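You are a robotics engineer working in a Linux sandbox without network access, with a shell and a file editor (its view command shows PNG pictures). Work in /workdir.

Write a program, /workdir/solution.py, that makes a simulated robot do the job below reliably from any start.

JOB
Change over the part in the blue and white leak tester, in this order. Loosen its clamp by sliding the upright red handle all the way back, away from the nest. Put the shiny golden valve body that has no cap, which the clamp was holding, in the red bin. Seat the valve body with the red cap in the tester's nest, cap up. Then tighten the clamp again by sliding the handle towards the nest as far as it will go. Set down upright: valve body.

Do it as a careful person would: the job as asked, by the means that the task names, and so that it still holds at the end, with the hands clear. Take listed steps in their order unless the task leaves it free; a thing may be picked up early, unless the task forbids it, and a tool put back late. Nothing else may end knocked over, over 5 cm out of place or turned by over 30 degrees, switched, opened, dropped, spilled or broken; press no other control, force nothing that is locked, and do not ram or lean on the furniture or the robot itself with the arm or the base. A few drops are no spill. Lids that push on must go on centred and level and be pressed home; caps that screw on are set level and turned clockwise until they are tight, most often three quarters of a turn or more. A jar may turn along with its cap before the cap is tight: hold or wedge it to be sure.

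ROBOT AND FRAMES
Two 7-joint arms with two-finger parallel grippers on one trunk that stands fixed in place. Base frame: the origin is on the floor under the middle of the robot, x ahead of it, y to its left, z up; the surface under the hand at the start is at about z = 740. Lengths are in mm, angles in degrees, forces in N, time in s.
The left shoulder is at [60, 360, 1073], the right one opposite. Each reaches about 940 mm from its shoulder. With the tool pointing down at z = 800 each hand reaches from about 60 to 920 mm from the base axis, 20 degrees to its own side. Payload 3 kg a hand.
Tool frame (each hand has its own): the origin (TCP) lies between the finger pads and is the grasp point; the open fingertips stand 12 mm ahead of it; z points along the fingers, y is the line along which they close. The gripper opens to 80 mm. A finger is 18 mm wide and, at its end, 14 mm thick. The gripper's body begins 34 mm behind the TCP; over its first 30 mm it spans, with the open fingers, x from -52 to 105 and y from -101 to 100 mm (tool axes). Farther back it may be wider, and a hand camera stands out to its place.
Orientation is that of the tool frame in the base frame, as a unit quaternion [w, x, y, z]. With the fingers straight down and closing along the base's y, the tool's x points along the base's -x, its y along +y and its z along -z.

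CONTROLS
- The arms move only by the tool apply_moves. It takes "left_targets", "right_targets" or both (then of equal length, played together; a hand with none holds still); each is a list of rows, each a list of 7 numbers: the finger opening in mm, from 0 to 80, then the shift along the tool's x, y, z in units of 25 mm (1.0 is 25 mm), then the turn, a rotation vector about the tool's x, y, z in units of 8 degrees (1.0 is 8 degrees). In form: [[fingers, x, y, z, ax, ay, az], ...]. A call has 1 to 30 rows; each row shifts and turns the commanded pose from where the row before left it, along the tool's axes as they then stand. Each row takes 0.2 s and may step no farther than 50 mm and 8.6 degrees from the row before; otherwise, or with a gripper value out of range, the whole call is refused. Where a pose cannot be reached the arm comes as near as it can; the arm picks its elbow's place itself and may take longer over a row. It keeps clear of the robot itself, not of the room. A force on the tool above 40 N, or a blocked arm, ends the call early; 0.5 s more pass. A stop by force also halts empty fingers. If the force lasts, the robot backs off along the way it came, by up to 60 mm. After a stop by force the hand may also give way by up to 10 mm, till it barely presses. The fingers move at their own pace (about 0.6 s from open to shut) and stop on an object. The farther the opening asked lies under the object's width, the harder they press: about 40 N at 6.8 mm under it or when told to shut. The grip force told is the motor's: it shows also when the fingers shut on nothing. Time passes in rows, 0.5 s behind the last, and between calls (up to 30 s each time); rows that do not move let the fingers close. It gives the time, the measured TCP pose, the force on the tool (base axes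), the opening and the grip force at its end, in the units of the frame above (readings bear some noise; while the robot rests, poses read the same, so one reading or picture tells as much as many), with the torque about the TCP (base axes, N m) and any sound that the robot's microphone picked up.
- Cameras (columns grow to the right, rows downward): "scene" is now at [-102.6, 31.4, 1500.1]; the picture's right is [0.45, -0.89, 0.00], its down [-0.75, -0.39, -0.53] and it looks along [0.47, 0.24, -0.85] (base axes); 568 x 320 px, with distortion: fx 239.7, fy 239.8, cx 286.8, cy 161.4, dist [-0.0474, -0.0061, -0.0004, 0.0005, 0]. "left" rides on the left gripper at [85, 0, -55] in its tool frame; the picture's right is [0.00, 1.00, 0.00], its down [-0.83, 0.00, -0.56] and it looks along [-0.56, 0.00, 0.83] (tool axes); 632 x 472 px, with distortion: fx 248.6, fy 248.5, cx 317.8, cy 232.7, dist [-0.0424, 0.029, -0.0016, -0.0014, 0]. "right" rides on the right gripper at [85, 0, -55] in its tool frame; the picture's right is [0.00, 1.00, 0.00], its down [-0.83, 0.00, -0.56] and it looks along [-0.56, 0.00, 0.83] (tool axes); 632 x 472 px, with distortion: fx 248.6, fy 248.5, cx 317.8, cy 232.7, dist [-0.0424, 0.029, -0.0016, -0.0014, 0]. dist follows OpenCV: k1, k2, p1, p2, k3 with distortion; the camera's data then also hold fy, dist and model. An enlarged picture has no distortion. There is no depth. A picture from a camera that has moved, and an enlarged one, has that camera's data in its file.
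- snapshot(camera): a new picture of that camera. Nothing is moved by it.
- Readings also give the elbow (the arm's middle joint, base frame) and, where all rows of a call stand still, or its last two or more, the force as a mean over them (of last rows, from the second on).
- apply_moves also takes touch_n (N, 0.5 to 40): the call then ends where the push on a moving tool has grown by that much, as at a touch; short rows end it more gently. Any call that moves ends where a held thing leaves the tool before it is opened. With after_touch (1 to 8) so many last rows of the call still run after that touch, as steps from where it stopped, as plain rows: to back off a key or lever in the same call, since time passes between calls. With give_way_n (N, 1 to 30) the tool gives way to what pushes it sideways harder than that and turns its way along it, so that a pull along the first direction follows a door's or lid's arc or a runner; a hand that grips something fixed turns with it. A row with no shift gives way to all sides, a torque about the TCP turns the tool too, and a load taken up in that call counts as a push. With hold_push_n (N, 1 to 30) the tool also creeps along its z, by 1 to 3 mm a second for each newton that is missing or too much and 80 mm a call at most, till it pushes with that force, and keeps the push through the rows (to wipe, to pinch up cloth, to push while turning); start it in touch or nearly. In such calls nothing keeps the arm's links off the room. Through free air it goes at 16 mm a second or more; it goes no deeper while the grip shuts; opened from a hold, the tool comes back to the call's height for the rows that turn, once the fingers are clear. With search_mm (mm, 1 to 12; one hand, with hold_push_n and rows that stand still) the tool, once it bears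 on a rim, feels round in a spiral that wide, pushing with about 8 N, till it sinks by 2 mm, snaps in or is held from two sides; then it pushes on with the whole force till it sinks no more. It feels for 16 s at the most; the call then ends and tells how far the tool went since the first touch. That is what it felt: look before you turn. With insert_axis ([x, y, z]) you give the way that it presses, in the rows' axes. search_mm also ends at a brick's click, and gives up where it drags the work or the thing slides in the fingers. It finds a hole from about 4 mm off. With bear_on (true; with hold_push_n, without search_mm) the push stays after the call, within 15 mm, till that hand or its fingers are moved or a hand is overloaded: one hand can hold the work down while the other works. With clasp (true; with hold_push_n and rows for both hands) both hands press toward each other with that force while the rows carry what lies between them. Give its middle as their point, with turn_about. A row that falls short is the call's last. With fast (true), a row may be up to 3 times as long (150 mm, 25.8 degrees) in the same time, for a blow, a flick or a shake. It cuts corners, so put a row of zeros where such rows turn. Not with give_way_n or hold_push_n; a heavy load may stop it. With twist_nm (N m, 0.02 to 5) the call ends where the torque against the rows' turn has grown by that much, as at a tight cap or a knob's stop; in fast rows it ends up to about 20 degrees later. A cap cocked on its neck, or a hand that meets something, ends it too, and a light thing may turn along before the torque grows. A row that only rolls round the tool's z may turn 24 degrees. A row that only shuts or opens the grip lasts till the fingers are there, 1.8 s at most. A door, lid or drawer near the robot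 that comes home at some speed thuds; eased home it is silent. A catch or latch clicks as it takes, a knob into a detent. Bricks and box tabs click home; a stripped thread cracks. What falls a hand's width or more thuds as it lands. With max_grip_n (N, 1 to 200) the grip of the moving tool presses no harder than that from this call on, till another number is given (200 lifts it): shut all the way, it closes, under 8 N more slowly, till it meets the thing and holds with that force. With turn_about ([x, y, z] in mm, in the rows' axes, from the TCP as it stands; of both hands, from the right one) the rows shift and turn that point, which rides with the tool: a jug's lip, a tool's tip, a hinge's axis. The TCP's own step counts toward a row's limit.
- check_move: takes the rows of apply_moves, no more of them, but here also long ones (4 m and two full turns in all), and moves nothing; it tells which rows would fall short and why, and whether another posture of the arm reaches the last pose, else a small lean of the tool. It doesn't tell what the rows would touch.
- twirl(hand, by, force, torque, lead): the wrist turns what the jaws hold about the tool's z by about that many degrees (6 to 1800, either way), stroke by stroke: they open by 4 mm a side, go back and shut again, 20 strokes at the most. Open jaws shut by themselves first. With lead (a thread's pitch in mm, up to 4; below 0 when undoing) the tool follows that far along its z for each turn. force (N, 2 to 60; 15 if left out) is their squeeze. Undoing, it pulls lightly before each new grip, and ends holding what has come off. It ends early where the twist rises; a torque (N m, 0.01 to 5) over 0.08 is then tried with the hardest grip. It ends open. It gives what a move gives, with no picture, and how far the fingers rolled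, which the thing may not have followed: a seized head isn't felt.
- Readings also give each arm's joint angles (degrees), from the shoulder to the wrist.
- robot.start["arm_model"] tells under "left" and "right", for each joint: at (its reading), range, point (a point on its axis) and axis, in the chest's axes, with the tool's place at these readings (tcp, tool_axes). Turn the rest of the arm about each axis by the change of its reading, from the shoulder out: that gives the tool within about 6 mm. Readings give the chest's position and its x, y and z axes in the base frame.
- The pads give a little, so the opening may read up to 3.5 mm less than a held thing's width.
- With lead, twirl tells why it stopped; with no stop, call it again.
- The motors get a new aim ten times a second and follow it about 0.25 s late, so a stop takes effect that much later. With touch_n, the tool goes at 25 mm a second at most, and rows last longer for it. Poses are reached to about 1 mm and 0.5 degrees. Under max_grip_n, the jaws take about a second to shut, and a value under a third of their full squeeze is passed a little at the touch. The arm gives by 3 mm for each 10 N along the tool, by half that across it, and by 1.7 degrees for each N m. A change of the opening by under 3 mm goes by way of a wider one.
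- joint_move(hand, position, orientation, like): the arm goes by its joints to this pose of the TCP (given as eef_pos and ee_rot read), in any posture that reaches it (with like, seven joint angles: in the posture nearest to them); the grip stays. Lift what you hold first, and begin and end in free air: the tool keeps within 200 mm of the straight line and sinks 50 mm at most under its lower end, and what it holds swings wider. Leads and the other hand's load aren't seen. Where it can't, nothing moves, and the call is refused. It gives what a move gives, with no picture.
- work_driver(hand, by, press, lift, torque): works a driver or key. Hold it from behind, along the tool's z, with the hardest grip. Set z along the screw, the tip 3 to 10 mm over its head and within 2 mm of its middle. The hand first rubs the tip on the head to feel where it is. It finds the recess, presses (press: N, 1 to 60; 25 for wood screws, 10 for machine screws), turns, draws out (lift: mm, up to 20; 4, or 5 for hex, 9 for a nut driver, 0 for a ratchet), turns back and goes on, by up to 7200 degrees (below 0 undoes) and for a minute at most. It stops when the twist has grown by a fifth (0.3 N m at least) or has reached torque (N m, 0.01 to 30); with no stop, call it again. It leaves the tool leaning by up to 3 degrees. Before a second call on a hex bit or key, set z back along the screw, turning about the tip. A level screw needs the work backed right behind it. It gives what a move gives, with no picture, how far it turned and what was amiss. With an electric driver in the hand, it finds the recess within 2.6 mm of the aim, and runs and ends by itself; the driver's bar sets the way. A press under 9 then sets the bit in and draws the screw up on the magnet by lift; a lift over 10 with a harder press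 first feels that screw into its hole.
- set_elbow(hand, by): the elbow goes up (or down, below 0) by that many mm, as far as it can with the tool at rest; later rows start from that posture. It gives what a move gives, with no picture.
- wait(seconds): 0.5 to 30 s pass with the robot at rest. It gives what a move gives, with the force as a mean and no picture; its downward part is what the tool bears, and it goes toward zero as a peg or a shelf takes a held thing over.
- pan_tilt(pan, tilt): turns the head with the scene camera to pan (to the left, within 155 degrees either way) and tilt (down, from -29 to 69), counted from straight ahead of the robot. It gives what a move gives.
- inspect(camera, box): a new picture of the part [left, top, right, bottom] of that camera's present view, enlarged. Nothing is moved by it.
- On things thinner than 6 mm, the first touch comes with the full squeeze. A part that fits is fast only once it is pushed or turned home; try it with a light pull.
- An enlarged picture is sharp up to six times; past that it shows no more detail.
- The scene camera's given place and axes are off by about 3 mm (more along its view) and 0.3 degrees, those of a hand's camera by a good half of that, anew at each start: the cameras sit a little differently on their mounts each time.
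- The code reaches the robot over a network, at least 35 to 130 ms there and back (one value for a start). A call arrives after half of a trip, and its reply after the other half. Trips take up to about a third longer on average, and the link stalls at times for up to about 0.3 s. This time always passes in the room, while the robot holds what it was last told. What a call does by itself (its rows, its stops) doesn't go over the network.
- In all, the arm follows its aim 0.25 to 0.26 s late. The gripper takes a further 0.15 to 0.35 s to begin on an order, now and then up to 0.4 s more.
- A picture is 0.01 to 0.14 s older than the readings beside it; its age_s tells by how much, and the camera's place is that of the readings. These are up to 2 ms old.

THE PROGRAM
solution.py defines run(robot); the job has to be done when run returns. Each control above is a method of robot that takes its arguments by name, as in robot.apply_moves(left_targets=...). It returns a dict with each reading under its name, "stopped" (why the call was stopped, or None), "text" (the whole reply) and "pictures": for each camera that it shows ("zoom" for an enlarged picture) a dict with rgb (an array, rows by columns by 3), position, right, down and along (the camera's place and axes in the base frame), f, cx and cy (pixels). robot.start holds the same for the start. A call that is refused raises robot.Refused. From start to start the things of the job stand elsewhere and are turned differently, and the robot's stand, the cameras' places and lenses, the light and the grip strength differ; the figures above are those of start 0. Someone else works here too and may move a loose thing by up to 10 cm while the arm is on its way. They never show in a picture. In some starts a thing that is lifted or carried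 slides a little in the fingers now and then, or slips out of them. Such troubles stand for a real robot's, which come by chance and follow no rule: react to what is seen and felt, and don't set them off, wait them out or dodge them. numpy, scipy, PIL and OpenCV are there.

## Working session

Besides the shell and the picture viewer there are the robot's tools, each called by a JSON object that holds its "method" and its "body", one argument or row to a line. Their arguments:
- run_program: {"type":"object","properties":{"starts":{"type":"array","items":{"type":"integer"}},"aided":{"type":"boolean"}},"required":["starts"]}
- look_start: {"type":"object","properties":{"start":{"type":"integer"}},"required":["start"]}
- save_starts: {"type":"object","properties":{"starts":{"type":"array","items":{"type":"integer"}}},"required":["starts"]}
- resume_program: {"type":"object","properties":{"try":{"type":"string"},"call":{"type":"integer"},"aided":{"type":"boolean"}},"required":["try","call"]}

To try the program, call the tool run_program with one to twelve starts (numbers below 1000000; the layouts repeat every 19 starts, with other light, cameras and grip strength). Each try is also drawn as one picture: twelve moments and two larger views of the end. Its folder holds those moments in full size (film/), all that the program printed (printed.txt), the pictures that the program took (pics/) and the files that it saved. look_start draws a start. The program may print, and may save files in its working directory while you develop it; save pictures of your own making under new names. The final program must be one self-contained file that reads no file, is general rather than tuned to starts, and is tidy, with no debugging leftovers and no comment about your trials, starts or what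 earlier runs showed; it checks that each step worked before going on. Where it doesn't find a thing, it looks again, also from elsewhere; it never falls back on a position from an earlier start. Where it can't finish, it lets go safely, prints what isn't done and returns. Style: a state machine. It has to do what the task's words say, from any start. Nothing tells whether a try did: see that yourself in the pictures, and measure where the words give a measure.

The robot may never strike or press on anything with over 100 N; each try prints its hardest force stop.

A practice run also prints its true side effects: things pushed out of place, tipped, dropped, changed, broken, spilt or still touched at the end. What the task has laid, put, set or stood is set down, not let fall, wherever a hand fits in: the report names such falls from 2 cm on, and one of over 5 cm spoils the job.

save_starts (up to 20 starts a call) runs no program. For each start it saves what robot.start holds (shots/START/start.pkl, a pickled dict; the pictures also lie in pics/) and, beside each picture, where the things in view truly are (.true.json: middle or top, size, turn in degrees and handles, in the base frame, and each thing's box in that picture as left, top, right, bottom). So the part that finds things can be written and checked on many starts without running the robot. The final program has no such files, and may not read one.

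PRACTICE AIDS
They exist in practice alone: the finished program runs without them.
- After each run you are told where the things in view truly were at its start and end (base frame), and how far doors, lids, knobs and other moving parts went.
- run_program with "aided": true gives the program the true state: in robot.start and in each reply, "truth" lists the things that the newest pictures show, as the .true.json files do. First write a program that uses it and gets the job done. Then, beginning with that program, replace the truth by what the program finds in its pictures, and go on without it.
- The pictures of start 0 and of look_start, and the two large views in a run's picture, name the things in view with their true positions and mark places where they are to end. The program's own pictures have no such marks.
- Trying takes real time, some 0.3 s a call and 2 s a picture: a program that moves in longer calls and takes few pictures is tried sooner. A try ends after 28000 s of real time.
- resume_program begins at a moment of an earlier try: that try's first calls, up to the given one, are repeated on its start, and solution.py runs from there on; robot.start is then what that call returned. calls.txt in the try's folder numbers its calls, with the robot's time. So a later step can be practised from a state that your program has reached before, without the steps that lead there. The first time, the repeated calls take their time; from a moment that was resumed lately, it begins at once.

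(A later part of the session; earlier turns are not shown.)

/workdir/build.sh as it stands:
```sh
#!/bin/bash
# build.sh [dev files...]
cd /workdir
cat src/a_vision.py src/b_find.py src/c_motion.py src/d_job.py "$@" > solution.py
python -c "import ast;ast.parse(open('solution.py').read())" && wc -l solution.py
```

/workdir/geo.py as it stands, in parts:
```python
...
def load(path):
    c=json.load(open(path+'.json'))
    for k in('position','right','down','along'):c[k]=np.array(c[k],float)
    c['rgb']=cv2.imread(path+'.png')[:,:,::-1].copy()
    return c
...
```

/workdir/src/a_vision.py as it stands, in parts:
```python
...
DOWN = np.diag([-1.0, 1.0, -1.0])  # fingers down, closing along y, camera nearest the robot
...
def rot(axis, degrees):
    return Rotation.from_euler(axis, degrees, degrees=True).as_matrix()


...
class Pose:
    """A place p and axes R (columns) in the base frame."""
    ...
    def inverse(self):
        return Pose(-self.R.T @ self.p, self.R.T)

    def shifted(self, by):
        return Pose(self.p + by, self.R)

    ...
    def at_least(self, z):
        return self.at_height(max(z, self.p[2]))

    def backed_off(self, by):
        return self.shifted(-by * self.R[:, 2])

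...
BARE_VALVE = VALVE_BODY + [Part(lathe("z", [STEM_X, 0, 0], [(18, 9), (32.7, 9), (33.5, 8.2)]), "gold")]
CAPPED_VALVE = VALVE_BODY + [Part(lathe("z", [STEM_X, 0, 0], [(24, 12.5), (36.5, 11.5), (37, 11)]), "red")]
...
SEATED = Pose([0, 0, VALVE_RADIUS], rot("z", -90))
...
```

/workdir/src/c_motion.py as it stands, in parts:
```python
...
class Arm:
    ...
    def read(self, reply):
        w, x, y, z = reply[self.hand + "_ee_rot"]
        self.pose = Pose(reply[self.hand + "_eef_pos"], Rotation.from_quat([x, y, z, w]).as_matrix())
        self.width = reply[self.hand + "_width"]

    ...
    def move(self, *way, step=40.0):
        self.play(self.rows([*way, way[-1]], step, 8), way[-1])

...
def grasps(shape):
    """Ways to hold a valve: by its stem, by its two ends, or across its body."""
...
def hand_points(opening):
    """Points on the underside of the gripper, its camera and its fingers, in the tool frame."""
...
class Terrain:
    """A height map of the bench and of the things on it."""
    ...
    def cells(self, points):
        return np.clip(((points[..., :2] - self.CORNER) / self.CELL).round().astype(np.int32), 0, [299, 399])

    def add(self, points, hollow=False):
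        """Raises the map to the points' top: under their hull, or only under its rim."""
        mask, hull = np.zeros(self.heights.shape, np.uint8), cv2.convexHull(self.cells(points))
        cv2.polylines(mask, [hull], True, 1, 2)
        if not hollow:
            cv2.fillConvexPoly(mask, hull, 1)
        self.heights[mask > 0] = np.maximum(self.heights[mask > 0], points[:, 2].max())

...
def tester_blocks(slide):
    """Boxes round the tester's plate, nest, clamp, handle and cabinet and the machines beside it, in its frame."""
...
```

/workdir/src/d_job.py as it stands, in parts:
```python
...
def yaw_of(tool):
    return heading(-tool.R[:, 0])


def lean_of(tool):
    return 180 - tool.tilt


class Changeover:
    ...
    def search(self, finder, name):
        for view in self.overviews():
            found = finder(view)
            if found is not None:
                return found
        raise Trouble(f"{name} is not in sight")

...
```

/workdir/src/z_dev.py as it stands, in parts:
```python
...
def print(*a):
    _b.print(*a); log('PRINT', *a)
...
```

```bash
cd /workdir; sed -n 38,200p runs/013*/log.txt | cut -c1-190; ls runs/013*/pics | tail -20
```

```text
  29.6     cpu 0.1
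  29.6 TAKE valve ([741.7 135.3 786. ] yaw -90.0 tilt 0.0)
  32.9     l 7 to [733.  129.3 846.4] yaw 0 lean 15 err [ 0.4 -0.6 -0.3] w 31.00 F [-0.20, 0.60, -0.40]  
  32.9     look 8 [1.7 0.8 1.5]
  32.9     valve fit [([740.5 134.8 788.9] yaw -90.6 tilt 0.6), 0.88] moved [-1.3 -0.5  2.9]
  34.0     l 2 to [731.7 128.9 849.3] yaw -1 lean 15 err [-0.3  0.2 -0.6] w 31.00 F [-0.40, 0.20, -0.10]  
  36.4     l 8 to [739.1 128.8 821.7] yaw -1 lean 15 err [ 0.7 -0.1  2.4] w 30.90 F [0.50, 0.20, 0.80] TOUCH 
  37.4     l 1 to [739.1 128.8 821.7] yaw -1 lean 15 err [ 0.3 -0.   2.4] w 31.00 F [-0.50, 0.50, -0.30] TOUCH 
  38.3     l 2 to [739.1 128.8 825.1] yaw -1 lean 15 err [-0.  -0.1 -0.1] w 31.00 F [-0.30, 0.20, 0.10]  
  39.5     l 1 to [739.1 128.8 825.1] yaw -1 lean 15 err [-0.1 -0.  -0.2] w 17.50 F [-0.90, 0.30, -0.50]  
  39.5     cpu 0.1
  39.5 PRINT spot [360.         220.         740.50715601] grasp 165.00
  41.1     l 5 to [739.1 128.8 879. ] yaw -1 lean 15 err [ 0.5  0.8 -0.3] w 17.50 F [-0.50, -0.40, -2.60]  
  45.2     l 18 to [358.6 214.  879. ] yaw -0 lean 15 err [-0.5  0.1  1.7] w 17.50 F [-0.40, 0.40, -2.80]  
  47.4     l 8 to [358.6 214.  809.3] yaw -0 lean 15 err [-0.2 -0.2  1.2] w 17.50 F [-0.40, -0.10, -3.00]  
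  50.4     l 8 to [358.6 214.  787.3] yaw -0 lean 15 err [ 0.5 -0.1  9.9] w 17.50 F [-0.30, -0.50, -2.20] TOUCH 
  51.4     l 4 to [358.6 214.  787.3] yaw -0 lean 15 err [ 0.3 -0.1  9.9] w 17.50 F [0.70, 0.00, -2.90] TOUCH 
  54.9     l 1 to [358.9 213.9 797.2] yaw -0 lean 15 err [0.1 0.1 0.1] w 31.40 F [0.70, -0.60, 0.20]  
  58.2     l 3 to [351.2 214.  826.2] yaw -0 lean 15 err [-0.2  0.3 -0.5] w 31.40 F [0.40, -0.50, 0.30]  
  58.2 PRINT roll 0 press 0 Fz -2.73 -2.90 -2.68 held [[359.00, 220.00, 768.00], -89.00, 0] open 0 0 end [[359.00, 220.00, 767.00], -89.00, 0]
  61.8     l 2 to [351.4 213.9 817.5] yaw 1 lean 15 err [-0.6 -0.1  0.5] w 31.40 F [0.00, 1.30, 0.40]  
  64.0     l 7 to [357.8 214.  793.4] yaw 1 lean 15 err [-0.7 -0.5  2.4] w 31.40 F [-0.60, -0.80, 0.50] TOUCH 
  64.9     l 1 to [357.8 214.  793.4] yaw 1 lean 15 err [-0.7 -0.6  2.4] w 31.40 F [0.40, -0.30, 0.20] TOUCH 
  65.9     l 2 to [356.8 213.4 796.8] yaw 1 lean 15 err [ 0.3  0.  -0.3] w 31.40 F [-0.50, 1.00, 0.20]  
  67.1     l 1 to [356.8 213.4 796.8] yaw 1 lean 15 err [ 0.4  0.  -0.3] w 17.60 F [0.40, 1.20, -0.10]  
  68.2     l 3 to [356.8 213.4 811.8] yaw 1 lean 15 err [ 0.1 -0.2 -0.1] w 17.60 F [0.50, -0.10, -2.90]  
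  69.2     l 2 to [356.3 213.4 809.1] yaw 1 lean 18 err [-0.1  0.   0.3] w 17.60 F [0.30, -0.40, -2.50]  
  72.1     l 8 to [356.3 213.4 787.1] yaw 1 lean 18 err [-0.3  0.4  9.6] w 17.60 F [1.20, -0.40, -2.60] TOUCH 
  73.1     l 4 to [356.3 213.4 787.1] yaw 1 lean 18 err [-0.   0.4  9.6] w 17.60 F [-0.40, -0.50, -3.20] TOUCH 
  76.6     l 1 to [356.3 213.8 796.7] yaw 1 lean 18 err [0.  0.1 0. ] w 30.20 F [-1.10, 0.70, -1.30]  
  79.8     l 3 to [346.9 213.5 825.2] yaw 1 lean 18 err [  3.9   0.  -12.6] w 30.20 F [-0.50, -0.40, -0.40]  
  79.8 PRINT roll 3 press 0 Fz -2.56 -3.03 -2.86 held [[360.00, 220.00, 768.00], -89.00, 2] open 0 0 end [[361.00, 220.00, 767.00], -89.00, 0]
  83.7     l 2 to [353.4 213.9 817.5] yaw 1 lean 15 err [ 0.   1.  -0.3] w 30.20 F [-0.70, -0.10, 0.00]  
  84.6     l 2 to [353.4 213.9 817.5] yaw 1 lean 15 err [-0.6 -0.9 -0. ] w 30.20 F [-0.40, -0.60, 0.70]  
  86.9     l 7 to [359.8 214.  793.4] yaw 1 lean 15 err [-1.7 -0.8  2.2] w 30.60 F [-0.20, -0.30, 1.00] TOUCH 
  87.7     l 1 to [359.8 214.  793.4] yaw 1 lean 15 err [-1.6 -0.9  2.3] w 30.20 F [-1.30, -0.40, -0.50] TOUCH 
  88.7     l 2 to [357.9 213.1 796.7] yaw 1 lean 15 err [ 0.7 -0.1 -0.3] w 30.20 F [0.00, -0.40, 0.00]  
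  89.9     l 1 to [357.9 213.1 796.7] yaw 1 lean 15 err [ 0.6 -0.2 -0.3] w 17.40 F [0.50, -1.20, 0.20]  
  91.0     l 3 to [357.9 213.1 811.7] yaw 1 lean 15 err [ 0.4  0.7 -0.9] w 17.40 F [-0.20, -1.40, -2.20]  
  92.0     l 2 to [359.4 212.9 809.2] yaw 1 lean 12 err [ 0.4  0.2 -0.4] w 17.40 F [0.20, 0.40, -2.50]  
  95.0     l 8 to [359.4 212.9 787.2] yaw 1 lean 12 err [0.1 0.3 9.7] w 17.40 F [-0.30, -0.30, -2.90] TOUCH 
  95.9     l 4 to [359.4 212.9 787.2] yaw 1 lean 12 err [0.3 0.3 9.7] w 17.40 F [-0.20, -0.10, -2.70] TOUCH 
  99.4     l 1 to [359.7 213.2 796.9] yaw 1 lean 12 err [ 0.1  0.  -0.3] w 31.80 F [-0.10, -1.10, 0.50]  
 103.3     l 3 to [353.4 213.  826.2] yaw 1 lean 12 err [-0.1 -0.4 -0.2] w 31.80 F [-0.30, 0.70, 1.00]  
 103.3 PRINT roll -3 press 0 Fz -2.96 -2.88 -2.66 held [[361.00, 219.00, 768.00], -89.00, 3] open 0 0 end [[359.00, 219.00, 767.00], -89.00, 0]
 106.8     l 2 to [351.4 212.9 817.5] yaw 1 lean 15 err [-0.3  0.2  0.1] w 31.80 F [-0.10, 0.20, 0.20]  
 109.0     l 7 to [357.8 213.  793.4] yaw 1 lean 15 err [0.1 0.  2.4] w 31.80 F [0.10, -0.60, 0.70] TOUCH 
 110.0     l 1 to [357.8 213.  793.4] yaw 1 lean 15 err [-0.3 -0.2  2.4] w 31.80 F [0.20, -0.70, -0.10] TOUCH 
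 110.9     l 2 to [357.2 212.8 796.8] yaw 1 lean 15 err [-0.8 -0.2 -0.1] w 31.80 F [0.80, 0.60, -0.10]  
 112.1     l 1 to [357.2 212.8 796.8] yaw 1 lean 15 err [-0.8 -0.1 -0.1] w 17.60 F [-0.40, 0.80, -0.60]  
 113.2     l 3 to [357.2 212.8 811.8] yaw 1 lean 15 err [-0.4 -0.7  0.2] w 17.60 F [1.10, -0.80, -2.50]  
 114.4     l 2 to [354.3 213.6 809. ] yaw 1 lean 20 err [-0.5 -0.4 -0. ] w 17.60 F [-0.40, 0.20, -2.50]  
 117.3     l 8 to [354.3 213.6 787. ] yaw 1 lean 20 err [0.1 0.5 9.8] w 17.60 F [0.30, -0.20, -2.60] TOUCH 
 118.3     l 4 to [354.3 213.6 787. ] yaw 1 lean 20 err [0.  0.5 9.9] w 17.60 F [0.80, -0.10, -3.20] TOUCH 
 122.1     l 1 to [354.3 214.1 796.9] yaw 1 lean 20 err [-0.3  0.  -0.2] w 31.70 F [-0.40, 0.30, 1.00]  
 125.1     l 3 to [344.2 214.  825.1] yaw 1 lean 20 err [  7.    0.1 -20.7] w 31.70 F [0.80, -0.40, -0.60]  
 125.1 PRINT roll 5 press 0 Fz -2.83 -2.93 -2.79 held [[359.00, 220.00, 768.00], -89.00, 5] open 115 115 end [[417.00, 219.00, 759.00], -91.00, 115]
 128.4     l 8 to [341.1 213.9 920. ] yaw 1 lean 20 err [ 1.030e+01 -1.000e-01 -1.155e+02] w 31.70 F [0.70, 0.20, -0.20]  
 128.4 FIND valve ([417. 219. 759.] yaw 0.0 tilt 0.0)
 129.8     l 8 to [337. 219. 930.] yaw -0 lean 0 err [  14.3   -5.2 -125.5] w 80.00 F [0.00, -0.10, -0.10]  
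 129.8     look 9 [1.7 0.8 1.6]
 130.7     l 8 to [467. 219. 930.] yaw -0 lean 0 err [-115.7   -5.2 -125.5] w 80.00 F [-0.20, 0.90, 0.50]  
 130.7     look 10 [1.7 0.9 1.7]
 130.7     bin None
 131.6     l 12 to [ 520.   60. 1080.] yaw -0 lean 10 err [-168.7  153.8 -275.5] w 80.00 F [0.30, -0.30, 0.30]  
 131.6     look 11 [1.7 0.8 1.6]
 131.6     fit_valve 1 bare [([413.3 218.6 762. ] yaw -99.4 tilt 58.6), 0.89]
 131.6     fit_valve 1 capped [([413.6 218.7 761.9] yaw -100.1 tilt 119.1), 0.89]
 131.6     fit_valve 1 bare [([403.3  76.9 760.3] yaw -91.1 tilt 112.9), 0.74]
 131.6     fit_valve 1 capped [([404.1  75.8 760. ] yaw -90.9 tilt 1.3), 0.82]
 132.8     l 8 to [329.3 219.6 930. ] yaw -0 lean 0 err [  22.1   -5.8 -125.5] w 80.00 F [-0.60, -0.80, -0.30]  
 132.8     look 12 [1.7 0.8 1.5]
 133.7     l 8 to [459.3 219.6 930. ] yaw -0 lean 0 err [-107.9   -5.8 -125.5] w 80.00 F [-0.50, -0.10, 0.00]  
 133.7     look 13 [1.7 0.8 1.4]
 133.7     bin None
 134.6     l 9 to [315.3  78.  930. ] yaw -0 lean 0 err [  36.1  135.8 -125.5] w 80.00 F [0.30, 0.00, 0.00]  
 134.6     look 14 [1.7 0.8 1.4]
 135.4     l 10 to [445.3  78.  930. ] yaw -0 lean 0 err [ -94.   135.8 -125.5] w 80.00 F [-0.20, 0.20, -0.20]  
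 135.4     look 15 [1.7 0.8 1.4]
 135.4     bin None
 136.3     l 15 to [ 410. -110. 1080.] yaw -0 lean 10 err [ -58.7  323.8 -275.5] w 80.00 F [0.80, -0.40, 0.70]  
 136.3     look 16 [1.7 0.8 1.4]
 136.3     fit_valve 1 bare [([413.4 219.2 762. ] yaw -91.8 tilt 56.0), 0.89]
 136.3     fit_valve 1 capped [([413.7 218.7 761.7] yaw -100.2 tilt 119.2), 0.89]
 136.3     fit_valve 1 bare [([403.3  77.1 760.1] yaw -91.6 tilt 111.4), 0.74]
 136.3     fit_valve 1 capped [([404.1  76.  759.8] yaw -90.8 tilt 1.3), 0.82]
 137.6     l 8 to [328.9 219.6 930. ] yaw -0 lean 0 err [  22.5   -5.8 -125.5] w 80.00 F [0.80, 0.20, -0.30]  
 137.6     look 17 [1.7 0.8 1.4]
 138.5     l 8 to [458.9 219.6 930. ] yaw -0 lean 0 err [-107.6   -5.8 -125.5] w 80.00 F [0.00, 0.20, 0.40]  
 138.5     look 18 [1.7 0.8 1.4]
 138.5     bin None
 139.4     l 9 to [314.9  78.5 930. ] yaw -0 lean 0 err [  36.5  135.3 -125.5] w 80.00 F [-0.10, -0.90, 0.90]  
 139.4     look 19 [1.7 0.8 1.4]
 140.2     l 10 to [444.9  78.5 930. ] yaw -0 lean 0 err [ -93.5  135.3 -125.5] w 80.00 F [0.40, 0.70, -0.30]  
 140.2     look 20 [1.7 0.8 1.4]
 140.2     bin None
 141.2     l 10 to [ 420.  220. 1080.] yaw -0 lean 10 err [ -68.7   -6.2 -275.5] w 80.00 F [-0.10, -0.90, 0.00]  
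 141.2     look 21 [1.7 0.8 1.4]
 141.2     fit_valve 1 bare [([413.4 219.2 762.1] yaw -91.8 tilt 56.2), 0.90]
 141.2     fit_valve 1 capped [([413.5 219.1 761.7] yaw -92.1 tilt 110.5), 0.89]
 141.2     fit_valve 1 bare [([403.7  77.  760. ] yaw -92.8 tilt 60.8), 0.77]
 141.2     fit_valve 1 capped [([403.6  76.5 760. ] yaw -90.8 tilt 1.2), 0.82]
 142.4     l 8 to [328.9 219.6 930. ] yaw -0 lean 0 err [  22.5   -5.8 -125.5] w 80.00 F [0.20, 0.30, 0.60]  
 142.4     look 22 [1.7 0.8 1.4]
 143.2     l 8 to [458.9 219.6 930. ] yaw -0 lean 0 err [-107.5   -5.8 -125.5] w 80.00 F [0.80, -0.20, -0.60]  
 143.2     look 23 [1.7 0.8 1.4]
 143.2     bin None
 144.1     l 9 to [314.9  78.6 930. ] yaw -0 lean 0 err [  36.5  135.2 -125.5] w 80.00 F [0.50, 0.10, 0.70]  
 144.1     look 24 [1.7 0.8 1.4]
 145.0     l 10 to [444.9  78.6 930. ] yaw -0 lean 0 err [ -93.5  135.2 -125.5] w 80.00 F [-0.90, -0.10, 0.00]  
 145.0     look 25 [1.7 0.8 1.4]
 145.0     bin None
 145.9     l 16 to [ 590. -110. 1080.] yaw -0 lean 10 err [-238.6  323.8 -275.5] w 80.00 F [0.00, 0.80, 0.60]  
 145.9     look 26 [1.7 0.8 1.4]
 145.9     fit_valve 1 bare [([413.  218.6 762.1] yaw -99.1 tilt 58.3), 0.89]
 145.9     fit_valve 1 capped [([413.5 219.1 761.8] yaw -92.0 tilt 110.7), 0.90]
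 145.9     fit_valve 1 bare [([402.7  77.7 760.3] yaw -91.3 tilt 109.1), 0.75]
 145.9     fit_valve 1 capped [([403.7  76.4 760. ] yaw -90.7 tilt 1.2), 0.83]
 147.2     l 8 to [329.  219.6 930. ] yaw -0 lean 0 err [  22.4   -5.8 -125.5] w 80.00 F [-0.60, 0.90, -0.90]  
 147.2     look 27 [1.7 0.8 1.4]
 148.0     l 8 to [459.  219.6 930. ] yaw -0 lean 0 err [-107.6   -5.8 -125.5] w 80.00 F [0.30, -0.20, -0.30]  
 148.0     look 28 [1.7 0.8 1.4]
 148.0     bin None
 148.9     l 9 to [314.9  78.5 930. ] yaw -0 lean 0 err [  36.5  135.3 -125.5] w 80.00 F [-0.20, 0.10, 0.40]  
 148.9     look 29 [1.7 0.8 1.4]
 149.8     l 10 to [444.9  78.5 930. ] yaw -0 lean 0 err [ -93.6  135.3 -125.5] w 80.00 F [-1.40, -1.00, 0.30]  
 149.8     look 30 [1.7 0.8 1.4]
 149.8     bin None
 150.7     l 13 to [ 600.  180. 1080.] yaw -0 lean 10 err [-248.7   33.8 -275.5] w 80.00 F [-0.40, 0.60, -0.70]  
 150.7     look 31 [1.7 0.8 1.4]
 150.7     fit_valve 1 bare [([413.4 219.2 762. ] yaw -91.8 tilt 56.3), 0.90]
 150.7     fit_valve 1 capped [([413.8 218.7 761.7] yaw -100.2 tilt 118.9), 0.90]
 150.7     fit_valve 1 bare [([404.   77.2 759.7] yaw -92.3 tilt 55.9), 0.75]
 150.7     fit_valve 1 capped [([404.   76.1 759.9] yaw -90.9 tilt 1.2), 0.83]
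 152.0     l 8 to [328.9 219.6 930. ] yaw -0 lean 0 err [  22.5   -5.8 -125.5] w 80.00 F [0.10, -1.10, 0.60]  
 152.0     look 32 [1.7 0.8 1.4]
 152.9     l 8 to [458.9 219.6 930. ] yaw -0 lean 0 err [-107.5   -5.8 -125.5] w 80.00 F [0.10, 0.20, 0.20]  
 152.9     look 33 [1.7 0.8 1.4]
 152.9     bin None
 153.8     l 9 to [314.9  78.6 930. ] yaw -0 lean 0 err [  36.5  135.2 -125.5] w 80.00 F [0.00, 0.80, 1.00]  
 153.8     look 34 [1.7 0.8 1.4]
 154.6     l 10 to [444.9  78.6 930. ] yaw -0 lean 0 err [ -93.6  135.2 -125.5] w 80.00 F [0.40, 0.80, 0.10]  
 154.6     look 35 [1.7 0.8 1.4]
 154.6     bin None
 154.6     cpu 3.8
168_left.json
168_left.png
170_left.json
170_left.png
172_left.json
172_left.png
174_left.json
174_left.png
176_left.json
176_left.png
178_left.json
178_left.png
180_left.json
180_left.png
183_left.json
183_left.png
185_left.json
185_left.png
187_left.json
187_left.png
```

```bash
cd /workdir; ls runs/013*; sed -n 78,100p runs/013*/calls.txt | cut -c1-600; python - <<'E'
import pickle,glob
f=sorted(glob.glob('shots/*/start.pkl'))[0]
s=pickle.load(open(f,'rb'))
for k,v in s['arm_model']['left'].items():print(k,v)
E
```

```text
calls.txt
film
film.png
log.txt
pics
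printed.txt
solution.py
78 97.1 s wait
79 98.2 s wait
80 98.3 s snapshot
81 99.4 s apply_moves
82 99.5 s snapshot
83 101.6 s wait
84 101.6 s snapshot
85 103.3 s apply_moves
86 105.8 s wait
87 105.9 s snapshot
88 106.8 s apply_moves
89 109.0 s apply_moves
90 110.0 s apply_moves
91 110.9 s apply_moves
92 112.1 s apply_moves
93 113.2 s apply_moves
94 114.4 s apply_moves
95 115.5 s wait
96 117.3 s apply_moves
97 118.3 s apply_moves
98 119.4 s wait
99 120.6 s wait
100 120.6 s snapshot
at [8.19, -9.81, 5.59, 137.15, 1.2, 52.62, 12.95]
range [[-164.0, 164.0], [-99.0, 99.0], [-164.0, 164.0], [6.0, 174.0], [-164.0, 164.0], [-33.0, 179.0], [-209.0, 119.0]]
point [[60.0, 360.0, 0.0], [60.0, 360.0, 0.0], [6.7, 367.7, 311.4], [85.6, 348.2, 325.4], [431.4, 266.8, 157.8], [431.4, 266.8, 157.8], [517.2, 247.1, 50.8]]
axis [[0.0, 0.0, -1.0], [0.1424, 0.9898, 0.0], [0.1687, -0.0243, -0.9854], [0.2367, 0.9715, 0.0166], [-0.7744, 0.1783, 0.607], [0.2244, 0.9745, 0.0], [-0.0001, 0.0, 1.0]]
slides [False, False, False, False, False, False, False]
tcp [517.2, 247.1, -49.2]
tool_axes [[-1.0, 0.0002, -0.0001], [0.0002, 1.0, 0.0], [0.0001, 0.0, -1.0]]
```

```bash
cd /workdir; sed -n 100,112p runs/013*/calls.txt; cp exp.py exp_tilt.py; cat > exp.py <<'E'

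def run(robot):
    r=robot.wait(seconds=0.5);print(r['text']);r['pictures']=robot.snapshot(camera='left')['pictures'];r['arm_model']=robot.start['arm_model'];robot.start=r
    a=Arm(robot,'left');a.opening=31.0
    rows=a.rows([a.aim.backed_off(30),a.aim.backed_off(30).at_least(920)],20,8)
    print(robot.check_move(left_targets=rows)['text'])
    print(robot.apply_moves(left_targets=rows)['text'])
    r=robot.wait(seconds=0.5);a.read(r);a.aim=a.pose
    rows=a.rows([a.aim.shifted([60,0,60])],20,8)
    print(robot.check_move(left_targets=rows)['text'])
    print(robot.apply_moves(left_targets=rows)['text'])
E
./build.sh src/z_dev.py exp.py
```

```text
100 120.6 s snapshot
101 122.1 s apply_moves
102 122.2 s snapshot
103 124.2 s wait
104 124.3 s snapshot
105 125.1 s apply_moves
106 127.6 s wait
107 127.7 s snapshot
108 128.4 s apply_moves
109 129.8 s apply_moves
110 129.9 s snapshot
111 130.7 s apply_moves
112 130.8 s snapshot
1116 solution.py
```

{"method": "resume_program", "body": {
  "try": "013_start1",
  "call": 104
}}

```text
start 1: the program ran to its end; ended at 129 s after 7 calls; force stops 0; side effects: none; picture: runs/014_start1/film.png
truly, at the start (base frame, mm): tester clamp middle [740.0, 45.0, 811.0], slid to 27.0 (shut 0.0, open 35.0); cracked valve body middle [740.0, 135.0, 795.0], turned -90.0 degrees; scrap bin middle [396.0, -59.0, 770.0], turned 19.0 degrees; capped valve body middle [400.0, 80.0, 767.0], turned -90.0 degrees; leak tester nest top [740.0, 135.0, 768.0], turned -90.0 degrees; finished parts tray middle [555.0, 200.0, 750.0], turned -90.0 degrees; brass valve blank middle [595.0, 400.0, 771.0], turned -88.0 degrees; rework bin middle [530.0, -250.0, 770.0], turned -88.0 degrees; press ram middle [800.0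, -190.0, 966.0], slid to 0.0 (shut 0.0, open 42.0); press lever middle [812.0, -240.0, 1095.0], turned to -0.0 degrees (shut 0.0, open 100.0); brass valve blank middle [525.0, 470.0, 771.0], turned -96.0 degrees; red dust cap middle [400.0, 74.0, 791.0], turned -90.0 degrees; blank tray middle [560.0, 470.0, 750.0], turned -90.0 degrees; marking punch middle [800.0, -190.0, 867.0], slid to -0.0 (shut 0.0, open 5.0); air valve lever middle [850.0, 124.0, 924.0], turned to 0.0 degrees (shut 0.0, open 90.0); bench scale tare button middle [739.0, 425.0, 759.0], slid to -0.0 (shut 0.0, open 2.0)
truly, at the end (base frame, mm): tester clamp middle [740.0, 18.0, 811.0], slid to -0.0 (shut 0.0, open 35.0); cracked valve body middle [417.0, 219.0, 759.0], turned -91.0 degrees; scrap bin middle [396.0, -59.0, 770.0], turned 19.0 degrees; capped valve body middle [400.0, 80.0, 767.0], turned -90.0 degrees; leak tester nest top [740.0, 135.0, 768.0], turned -90.0 degrees; red dust cap middle [400.0, 74.0, 791.0], turned -90.0 degrees; finished parts tray middle [555.0, 200.0, 750.0], turned -90.0 degrees; brass valve blank middle [595.0, 400.0, 771.0], turned -88.0 degrees; brass valve blank middle [525.0, 470.0, 771.0], turned -96.0 degrees; blank tray middle [560.0, 470.0, 750.0], turned -90.0 degrees; small spray bottle middle [300.0, -640.0, 852.0], turned 80.0 degrees; brass valve blank middle [525.0, 540.0, 771.0], turned -86.0 degrees; brass valve blank middle [595.0, 540.0, 771.0], turned 93.0 degrees; sponge middle [530.0, -430.0, 756.0]; oil jug middle [620.0, -615.0, 812.0], turned 10.0 degrees; rework bin middle [530.0, -250.0, 770.0], turned -88.0 degrees
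truly, parts that move: tester clamp slides from 0 (shut) to 35 (open) mm: 27 at the start, -0 to 27.4 on the way, -0 at the end; press ram slides from 0 (shut) to 42 (open) mm: 0 at the start, 0 to 0 on the way, 0 at the end; press lever turns from 0 (shut) to 100 (open) degrees: -0 at the start, -0 to -0 on the way, -0 at the end; marking punch slides from 0 (shut) to 5 (open) mm: -0 at the start, -0 to -0 on the way, -0 at the end; air valve lever turns from 0 (shut) to 90 (open) degrees: 0 at the start, 0 to 0 on the way, 0 at the end; bench scale tare button slides from 0 (shut) to 2 (open) mm: -0 at the start, -0 to -0 on the way, -0 at the end; test button slides from 0 (shut) to 4 (open) mm: -0 at the start, -0 to -0 on the way, -0 at the end
.3
left_grip_force: 0.1
left_joint angles: [-61.4, 30.5, 71.0, 162.6, -115.8, 33.2, 116.8]
left_elbow: [216.6, 482.7, 1330.4]
right_eef_pos: [398.9, -479.3, 1120.1]
right_ee_rot: [0.0, 0.0, 1.0, 0.0]
right_wrist_force: [0.0, -0.1, -0.1]
right_mean force: [-0.11, -0.1, -0.17]
right_torque: [0.05, -0.03, 0.01]
right_width: 79.8
right_grip_force: 0.0
right_joint angles: [-1.0, -37.3, -15.6, 145.2, -9.9, 71.4, -10.3]
right_elbow: [-70.3, -381.0, 1370.4]
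chest position: [-0.0, -0.1, 1073.0]
chest axes: [[1.0, 0.0, 0.0], [0.0, 1.0, 0.0], [0.0, 0.0, 1.0]]
head pan, tilt: [12.8, 49.7]
left hand would fall short: row 1, 2, 3, 4, 5, 6, 7 (row 1: the arm would meet the robot's body; short by 7.0 mm and 0.0 degrees; another posture of the arm reaches the last pose)
clock: 126.2
left_eef_pos: [350.8, 214.0, 805.2]
left_ee_rot: [0.17, -0.009, 0.985, 0.002]
left_wrist_force: [-0.1, 0.5, -0.3]
left_torque: [-0.03, -0.04, -0.01]
left_width: 31.3
left_grip_force: 0.0
left_joint angles: [-65.3, 29.8, 75.1, 163.8, -113.7, 33.0, 115.2]
left_elbow: [207.2, 485.6, 1338.8]
left hand out of reach, approached as far as the arm can: row 1 (row 1: the arm would meet the robot's body; short by 7.0 mm and 0.0 degrees)
right_eef_pos: [398.9, -479.1, 1120.2]
right_ee_rot: [0.0, 0.0, 1.0, 0.0]
right_wrist_force: [-0.4, -0.3, 0.2]
right_torque: [-0.02, -0.01, 0.0]
right_width: 79.8
right_grip_force: 0.1
right_joint angles: [-1.0, -37.3, -15.6, 145.2, -9.9, 71.4, -10.3]
right_elbow: [-70.3, -381.0, 1370.4]
left joints allow a turn about the tool's z of: [340.0, 0.0]
chest position: [-0.0, 0.1, 1073.0]
chest axes: [[1.0, 0.0, 0.0001], [0.0, 1.0, -0.0002], [-0.0001, 0.0002, 1.0]]
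head pan, tilt: [12.8, 49.7]
every row is in reach
clock: 129.0
left_eef_pos: [410.2, 213.8, 865.0]
left_ee_rot: [0.17, -0.009, 0.985, 0.002]
left_wrist_force: [0.2, 0.0, -0.3]
left_torque: [0.0, 0.02, 0.01]
left_width: 31.3
left_grip_force: 0.1
left_joint angles: [-81.8, 20.1, 92.7, 160.0, -89.7, 23.0, 94.1]
left_elbow: [156.5, 449.6, 1371.3]
right_eef_pos: [398.9, -479.4, 1120.1]
right_ee_rot: [0.0, 0.0, 1.0, 0.0]
right_wrist_force: [0.1, -0.2, 0.2]
right_torque: [0.01, -0.04, -0.01]
right_width: 79.8
right_grip_force: 0.1
right_joint angles: [-1.0, -37.3, -15.6, 145.2, -9.9, 71.4, -10.3]
right_elbow: [-70.3, -381.0, 1370.4]
left joints allow a turn about the tool's z of: [300.0, -20.0]
chest position: [-0.0, -0.1, 1073.0]
chest axes: [[1.0, 0.0, 0.0], [0.0, 1.0, 0.0], [0.0, 0.0, 1.0]]
head pan, tilt: [12.8, 49.7]
```

```bash
cd /workdir; cat > exp.py <<'E'

def run(robot):
    import re
    a=Arm(robot,'left')
    a.move(Pose([520,60,1000],DOWN))
    for lean,yaw in ((0,0),(20,0),(-20,0),(0,60),(0,-60)):
        for z in (790,845,930,1080):
            out=[]
            for y in range(-300,501,100):
                R=rot('z',yaw)@rot('y',-lean)@DOWN
                way=[Pose([520-14*k,y,z],R) for k in range(29)]
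                rows=a.rows(way,2000,180)
                t=robot.check_move(left_targets=rows)['text']
                m=re.search(r'fall short: row (\d+)',t)
                why=re.search(r'\(row \d+: ([^;]*)',t)
                out.append('%4d%s'%((520-14*(int(m.group(1))-1)) if m else 0, 'b' if why and 'body' in why.group(1) else 'j' if why and 'joint' in why.group(1) else '?' if why else ' '))
            print('lean',lean,'yaw',yaw,'z %4d'%z,' '.join(out))
E
./build.sh src/z_dev.py exp.py
```

```text
1122 solution.py
```

{"method": "run_program", "body": {
  "starts": [1],
  "aided": true
}}

```text
start 1: the program ran to its end; ended at 13 s after 181 calls; force stops 0; side effects: none; picture: runs/015_start1/film.png
truly, at the start (base frame, mm): tester clamp middle [740.0, 45.0, 811.0], slid to 27.0 (shut 0.0, open 35.0); cracked valve body middle [740.0, 135.0, 795.0], turned -90.0 degrees; scrap bin middle [396.0, -59.0, 770.0], turned 19.0 degrees; capped valve body middle [400.0, 80.0, 767.0], turned -90.0 degrees; leak tester nest top [740.0, 135.0, 768.0], turned -90.0 degrees; finished parts tray middle [555.0, 200.0, 750.0], turned -90.0 degrees; brass valve blank middle [595.0, 400.0, 771.0], turned -88.0 degrees; rework bin middle [530.0, -250.0, 770.0], turned -88.0 degrees; press ram middle [800.0, -190.0, 966.0], slid to 0.0 (shut 0.0, open 42.0); press lever middle [812.0, -240.0, 1095.0], turned to -0.0 degrees (shut 0.0, open 100.0); brass valve blank middle [525.0, 470.0, 771.0], turned -96.0 degrees; red dust cap middle [400.0, 74.0, 791.0], turned -90.0 degrees; blank tray middle [560.0, 470.0, 750.0], turned -90.0 degrees; marking punch middle [800.0, -190.0, 867.0], slid to -0.0 (shut 0.0, open 5.0); air valve lever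 middle [850.0, 124.0, 924.0], turned to 0.0 degrees (shut 0.0, open 90.0); bench scale tare button middle [739.0, 425.0, 759.0], slid to -0.0 (shut 0.0, open 2.0)
truly, at the end (base frame, mm): tester clamp middle [740.0, 45.0, 811.0], slid to 27.0 (shut 0.0, open 35.0); cracked valve body middle [740.0, 135.0, 795.0], turned -90.0 degrees; scrap bin middle [396.0, -59.0, 770.0], turned 19.0 degrees; capped valve body middle [400.0, 80.0, 767.0], turned -90.0 degrees; leak tester nest top [740.0, 135.0, 768.0], turned -90.0 degrees; red dust cap middle [400.0, 74.0, 791.0], turned -90.0 degrees; finished parts tray middle [555.0, 200.0, 750.0], turned -90.0 degrees; rework bin middle [530.0, -250.0, 770.0], turned -88.0 degrees; press ram middle [800.0, -190.0, 966.0], slid to 0.0 (shut 0.0, open 42.0); press lever middle [812.0, -240.0, 1095.0], turned to -0.0 degrees (shut 0.0, open 100.0); air valve lever middle [850.0, 124.0, 924.0], turned to 0.0 degrees (shut 0.0, open 90.0); test button middle [850.0, 30.0, 897.0], slid to -0.0 (shut 0.0, open 4.0); marking punch middle [800.0, -190.0, 867.0], slid to -0.0 (shut 0.0, open 5.0); sponge middle [530.0, -430.0, 756.0]; brass valve blank middle [595.0, 400.0, 771.0], turned -88.0 degrees
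truly, parts that move: tester clamp slides from 0 (shut) to 35 (open) mm: 27 at the start, 27 to 27 on the way, 27 at the end; press ram slides from 0 (shut) to 42 (open) mm: 0 at the start, 0 to 0 on the way, 0 at the end; press lever turns from 0 (shut) to 100 (open) degrees: -0 at the start, -0 to -0 on the way, -0 at the end; marking punch slides from 0 (shut) to 5 (open) mm: -0 at the start, -0 to -0 on the way, -0 at the end; air valve lever turns from 0 (shut) to 90 (open) degrees: 0 at the start, 0 to 0 on the way, 0 at the end; bench scale tare button slides from 0 (shut) to 2 (open) mm: -0 at the start, -0 to -0 on the way, -0 at the end; test button slides from 0 (shut) to 4 (open) mm: -0 at the start, -0 to -0 on the way, -0 at the end
lean 0 yaw 0 z  790  520?  520?  520?    0     0   198j  268j  268j  226j
lean 0 yaw 0 z  845  520?  520?  520?    0     0   254j  296j  310j  268j
lean 0 yaw 0 z  930  520?  520?  520?    0     0   240j  296j  296j  254j
lean 0 yaw 0 z 1080  520?  520?  520?    0     0     0   156b  156b    0 
lean 20 yaw 0 z  790  520?  520?  520?    0     0   212b  296b  296b  212j
lean 20 yaw 0 z  845  520?  520?  520?  142j  226b  240b  282b  254b  254b
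lean 20 yaw 0 z  930  520?  520?  520?    0     0   310j  380b  366j  338j
lean 20 yaw 0 z 1080  520?  520?  520?    0     0     0   268j  268j  184b
lean -20 yaw 0 z  790  520?  520?  436?    0     0   156j  212j  226j  184j
lean -20 yaw 0 z  845  520?  520?  520?    0     0   170j  226j  226j  198j
lean -20 yaw 0 z  930  520?  520?  520?    0     0   156j  226b  212j  184j
lean -20 yaw 0 z 1080  520?  520?  478?    0     0     0   128b  128b    0 
lean 0 yaw 60 z  790  520?  520?  520?    0     0   198j  268j  268j  226j
lean 0 yaw 60 z  845  520?  520?  520?  142j    0   254j  296j  310j  268j
lean 0 yaw 60 z  930  520?  520?  520?    0     0   240j  282j  296j  254j
lean 0 yaw 60 z 1080  520?  520?  520?    0     0     0   184b  156b    0 
lean 0 yaw -60 z  790  520?  520?  520?    0     0   198j  268j  268j  226j
lean 0 yaw -60 z  845  520?  520?  520?    0     0   254j  296j  310j  268j
lean 0 yaw -60 z  930  520?  520?  520?    0     0   240j  296j  296j  254j
lean 0 yaw -60 z 1080  520?  520?  520?    0     0     0   156b  184b    0
```

```bash
cd /workdir; cat > t20.py <<'E'
import glob
for f in sorted(glob.glob('/workdir/src/[a-d]_*.py')):exec(open(f).read())
tester=Pose([740,135,768],np.eye(3))
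T=Terrain(740)
for b in tester_blocks(0):T.add(tester(b))
for shape in (BARE_VALVE,CAPPED_VALVE):
  for dz in (0,-3):
    valve=(tester*SEATED).shifted([1.5,0,dz])
    for g in grasps(shape)[:5]:
        tool=valve*g.pose;P=tool(hand_points(g.opening));c=T.cells(P);d=P[:,2]-T.heights[c[:,1],c[:,0]];k=d.argmin()
        print(dz,g.cost,round(yaw_of(tool)),round(lean_of(tool)),round(d[k],1),hand_points(g.opening)[k].round(),tester.inverse()(P[k]).round())
E
python t20.py
```

```text
0 0.0 0 0 3.8 [ -75. -101.  -73.] [  76. -107.  126.]
0 22.5 0 15 -60.3 [ -75. -101.  -73.] [  94. -107.  105.]
0 22.5 0 15 20.8 [  9.  43. -14.] [-12.  37.  65.]
0 42.0 0 28 -80.5 [ -75. -101.  -73.] [ 105. -107.   84.]
0 42.0 0 28 19.4 [  9.  43. -14.] [-16.  37.  63.]
-3 0.0 0 0 0.8 [ -75. -101.  -73.] [  76. -107.  123.]
-3 22.5 0 15 -63.3 [ -75. -101.  -73.] [  94. -107.  102.]
-3 22.5 0 15 17.8 [  9.  43. -14.] [-12.  37.  62.]
-3 42.0 0 28 -83.5 [ -75. -101.  -73.] [ 105. -107.   81.]
-3 42.0 0 28 16.4 [  9.  43. -14.] [-16.  37.  60.]
0 0.0 0 0 7.3 [ -75. -101.  -73.] [  76. -107.  129.]
0 22.5 0 15 -56.9 [ -75. -101.  -73.] [  95. -107.  108.]
0 22.5 0 15 17.4 [ 9. 40. -7.] [-11.  34.  61.]
0 42.0 0 28 -77.4 [ -75. -101.  -73.] [ 107. -107.   88.]
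0 42.0 0 28 16.3 [ 9. 40. -7.] [-15.  34.  60.]
-3 0.0 0 0 4.3 [ -75. -101.  -73.] [  76. -107.  126.]
-3 22.5 0 15 -59.9 [ -75. -101.  -73.] [  95. -107.  105.]
-3 22.5 0 15 14.4 [ 9. 40. -7.] [-11.  34.  58.]
-3 42.0 0 28 -80.4 [ -75. -101.  -73.] [ 107. -107.   85.]
-3 42.0 0 28 13.3 [ 9. 40. -7.] [-15.  34.  57.]
```

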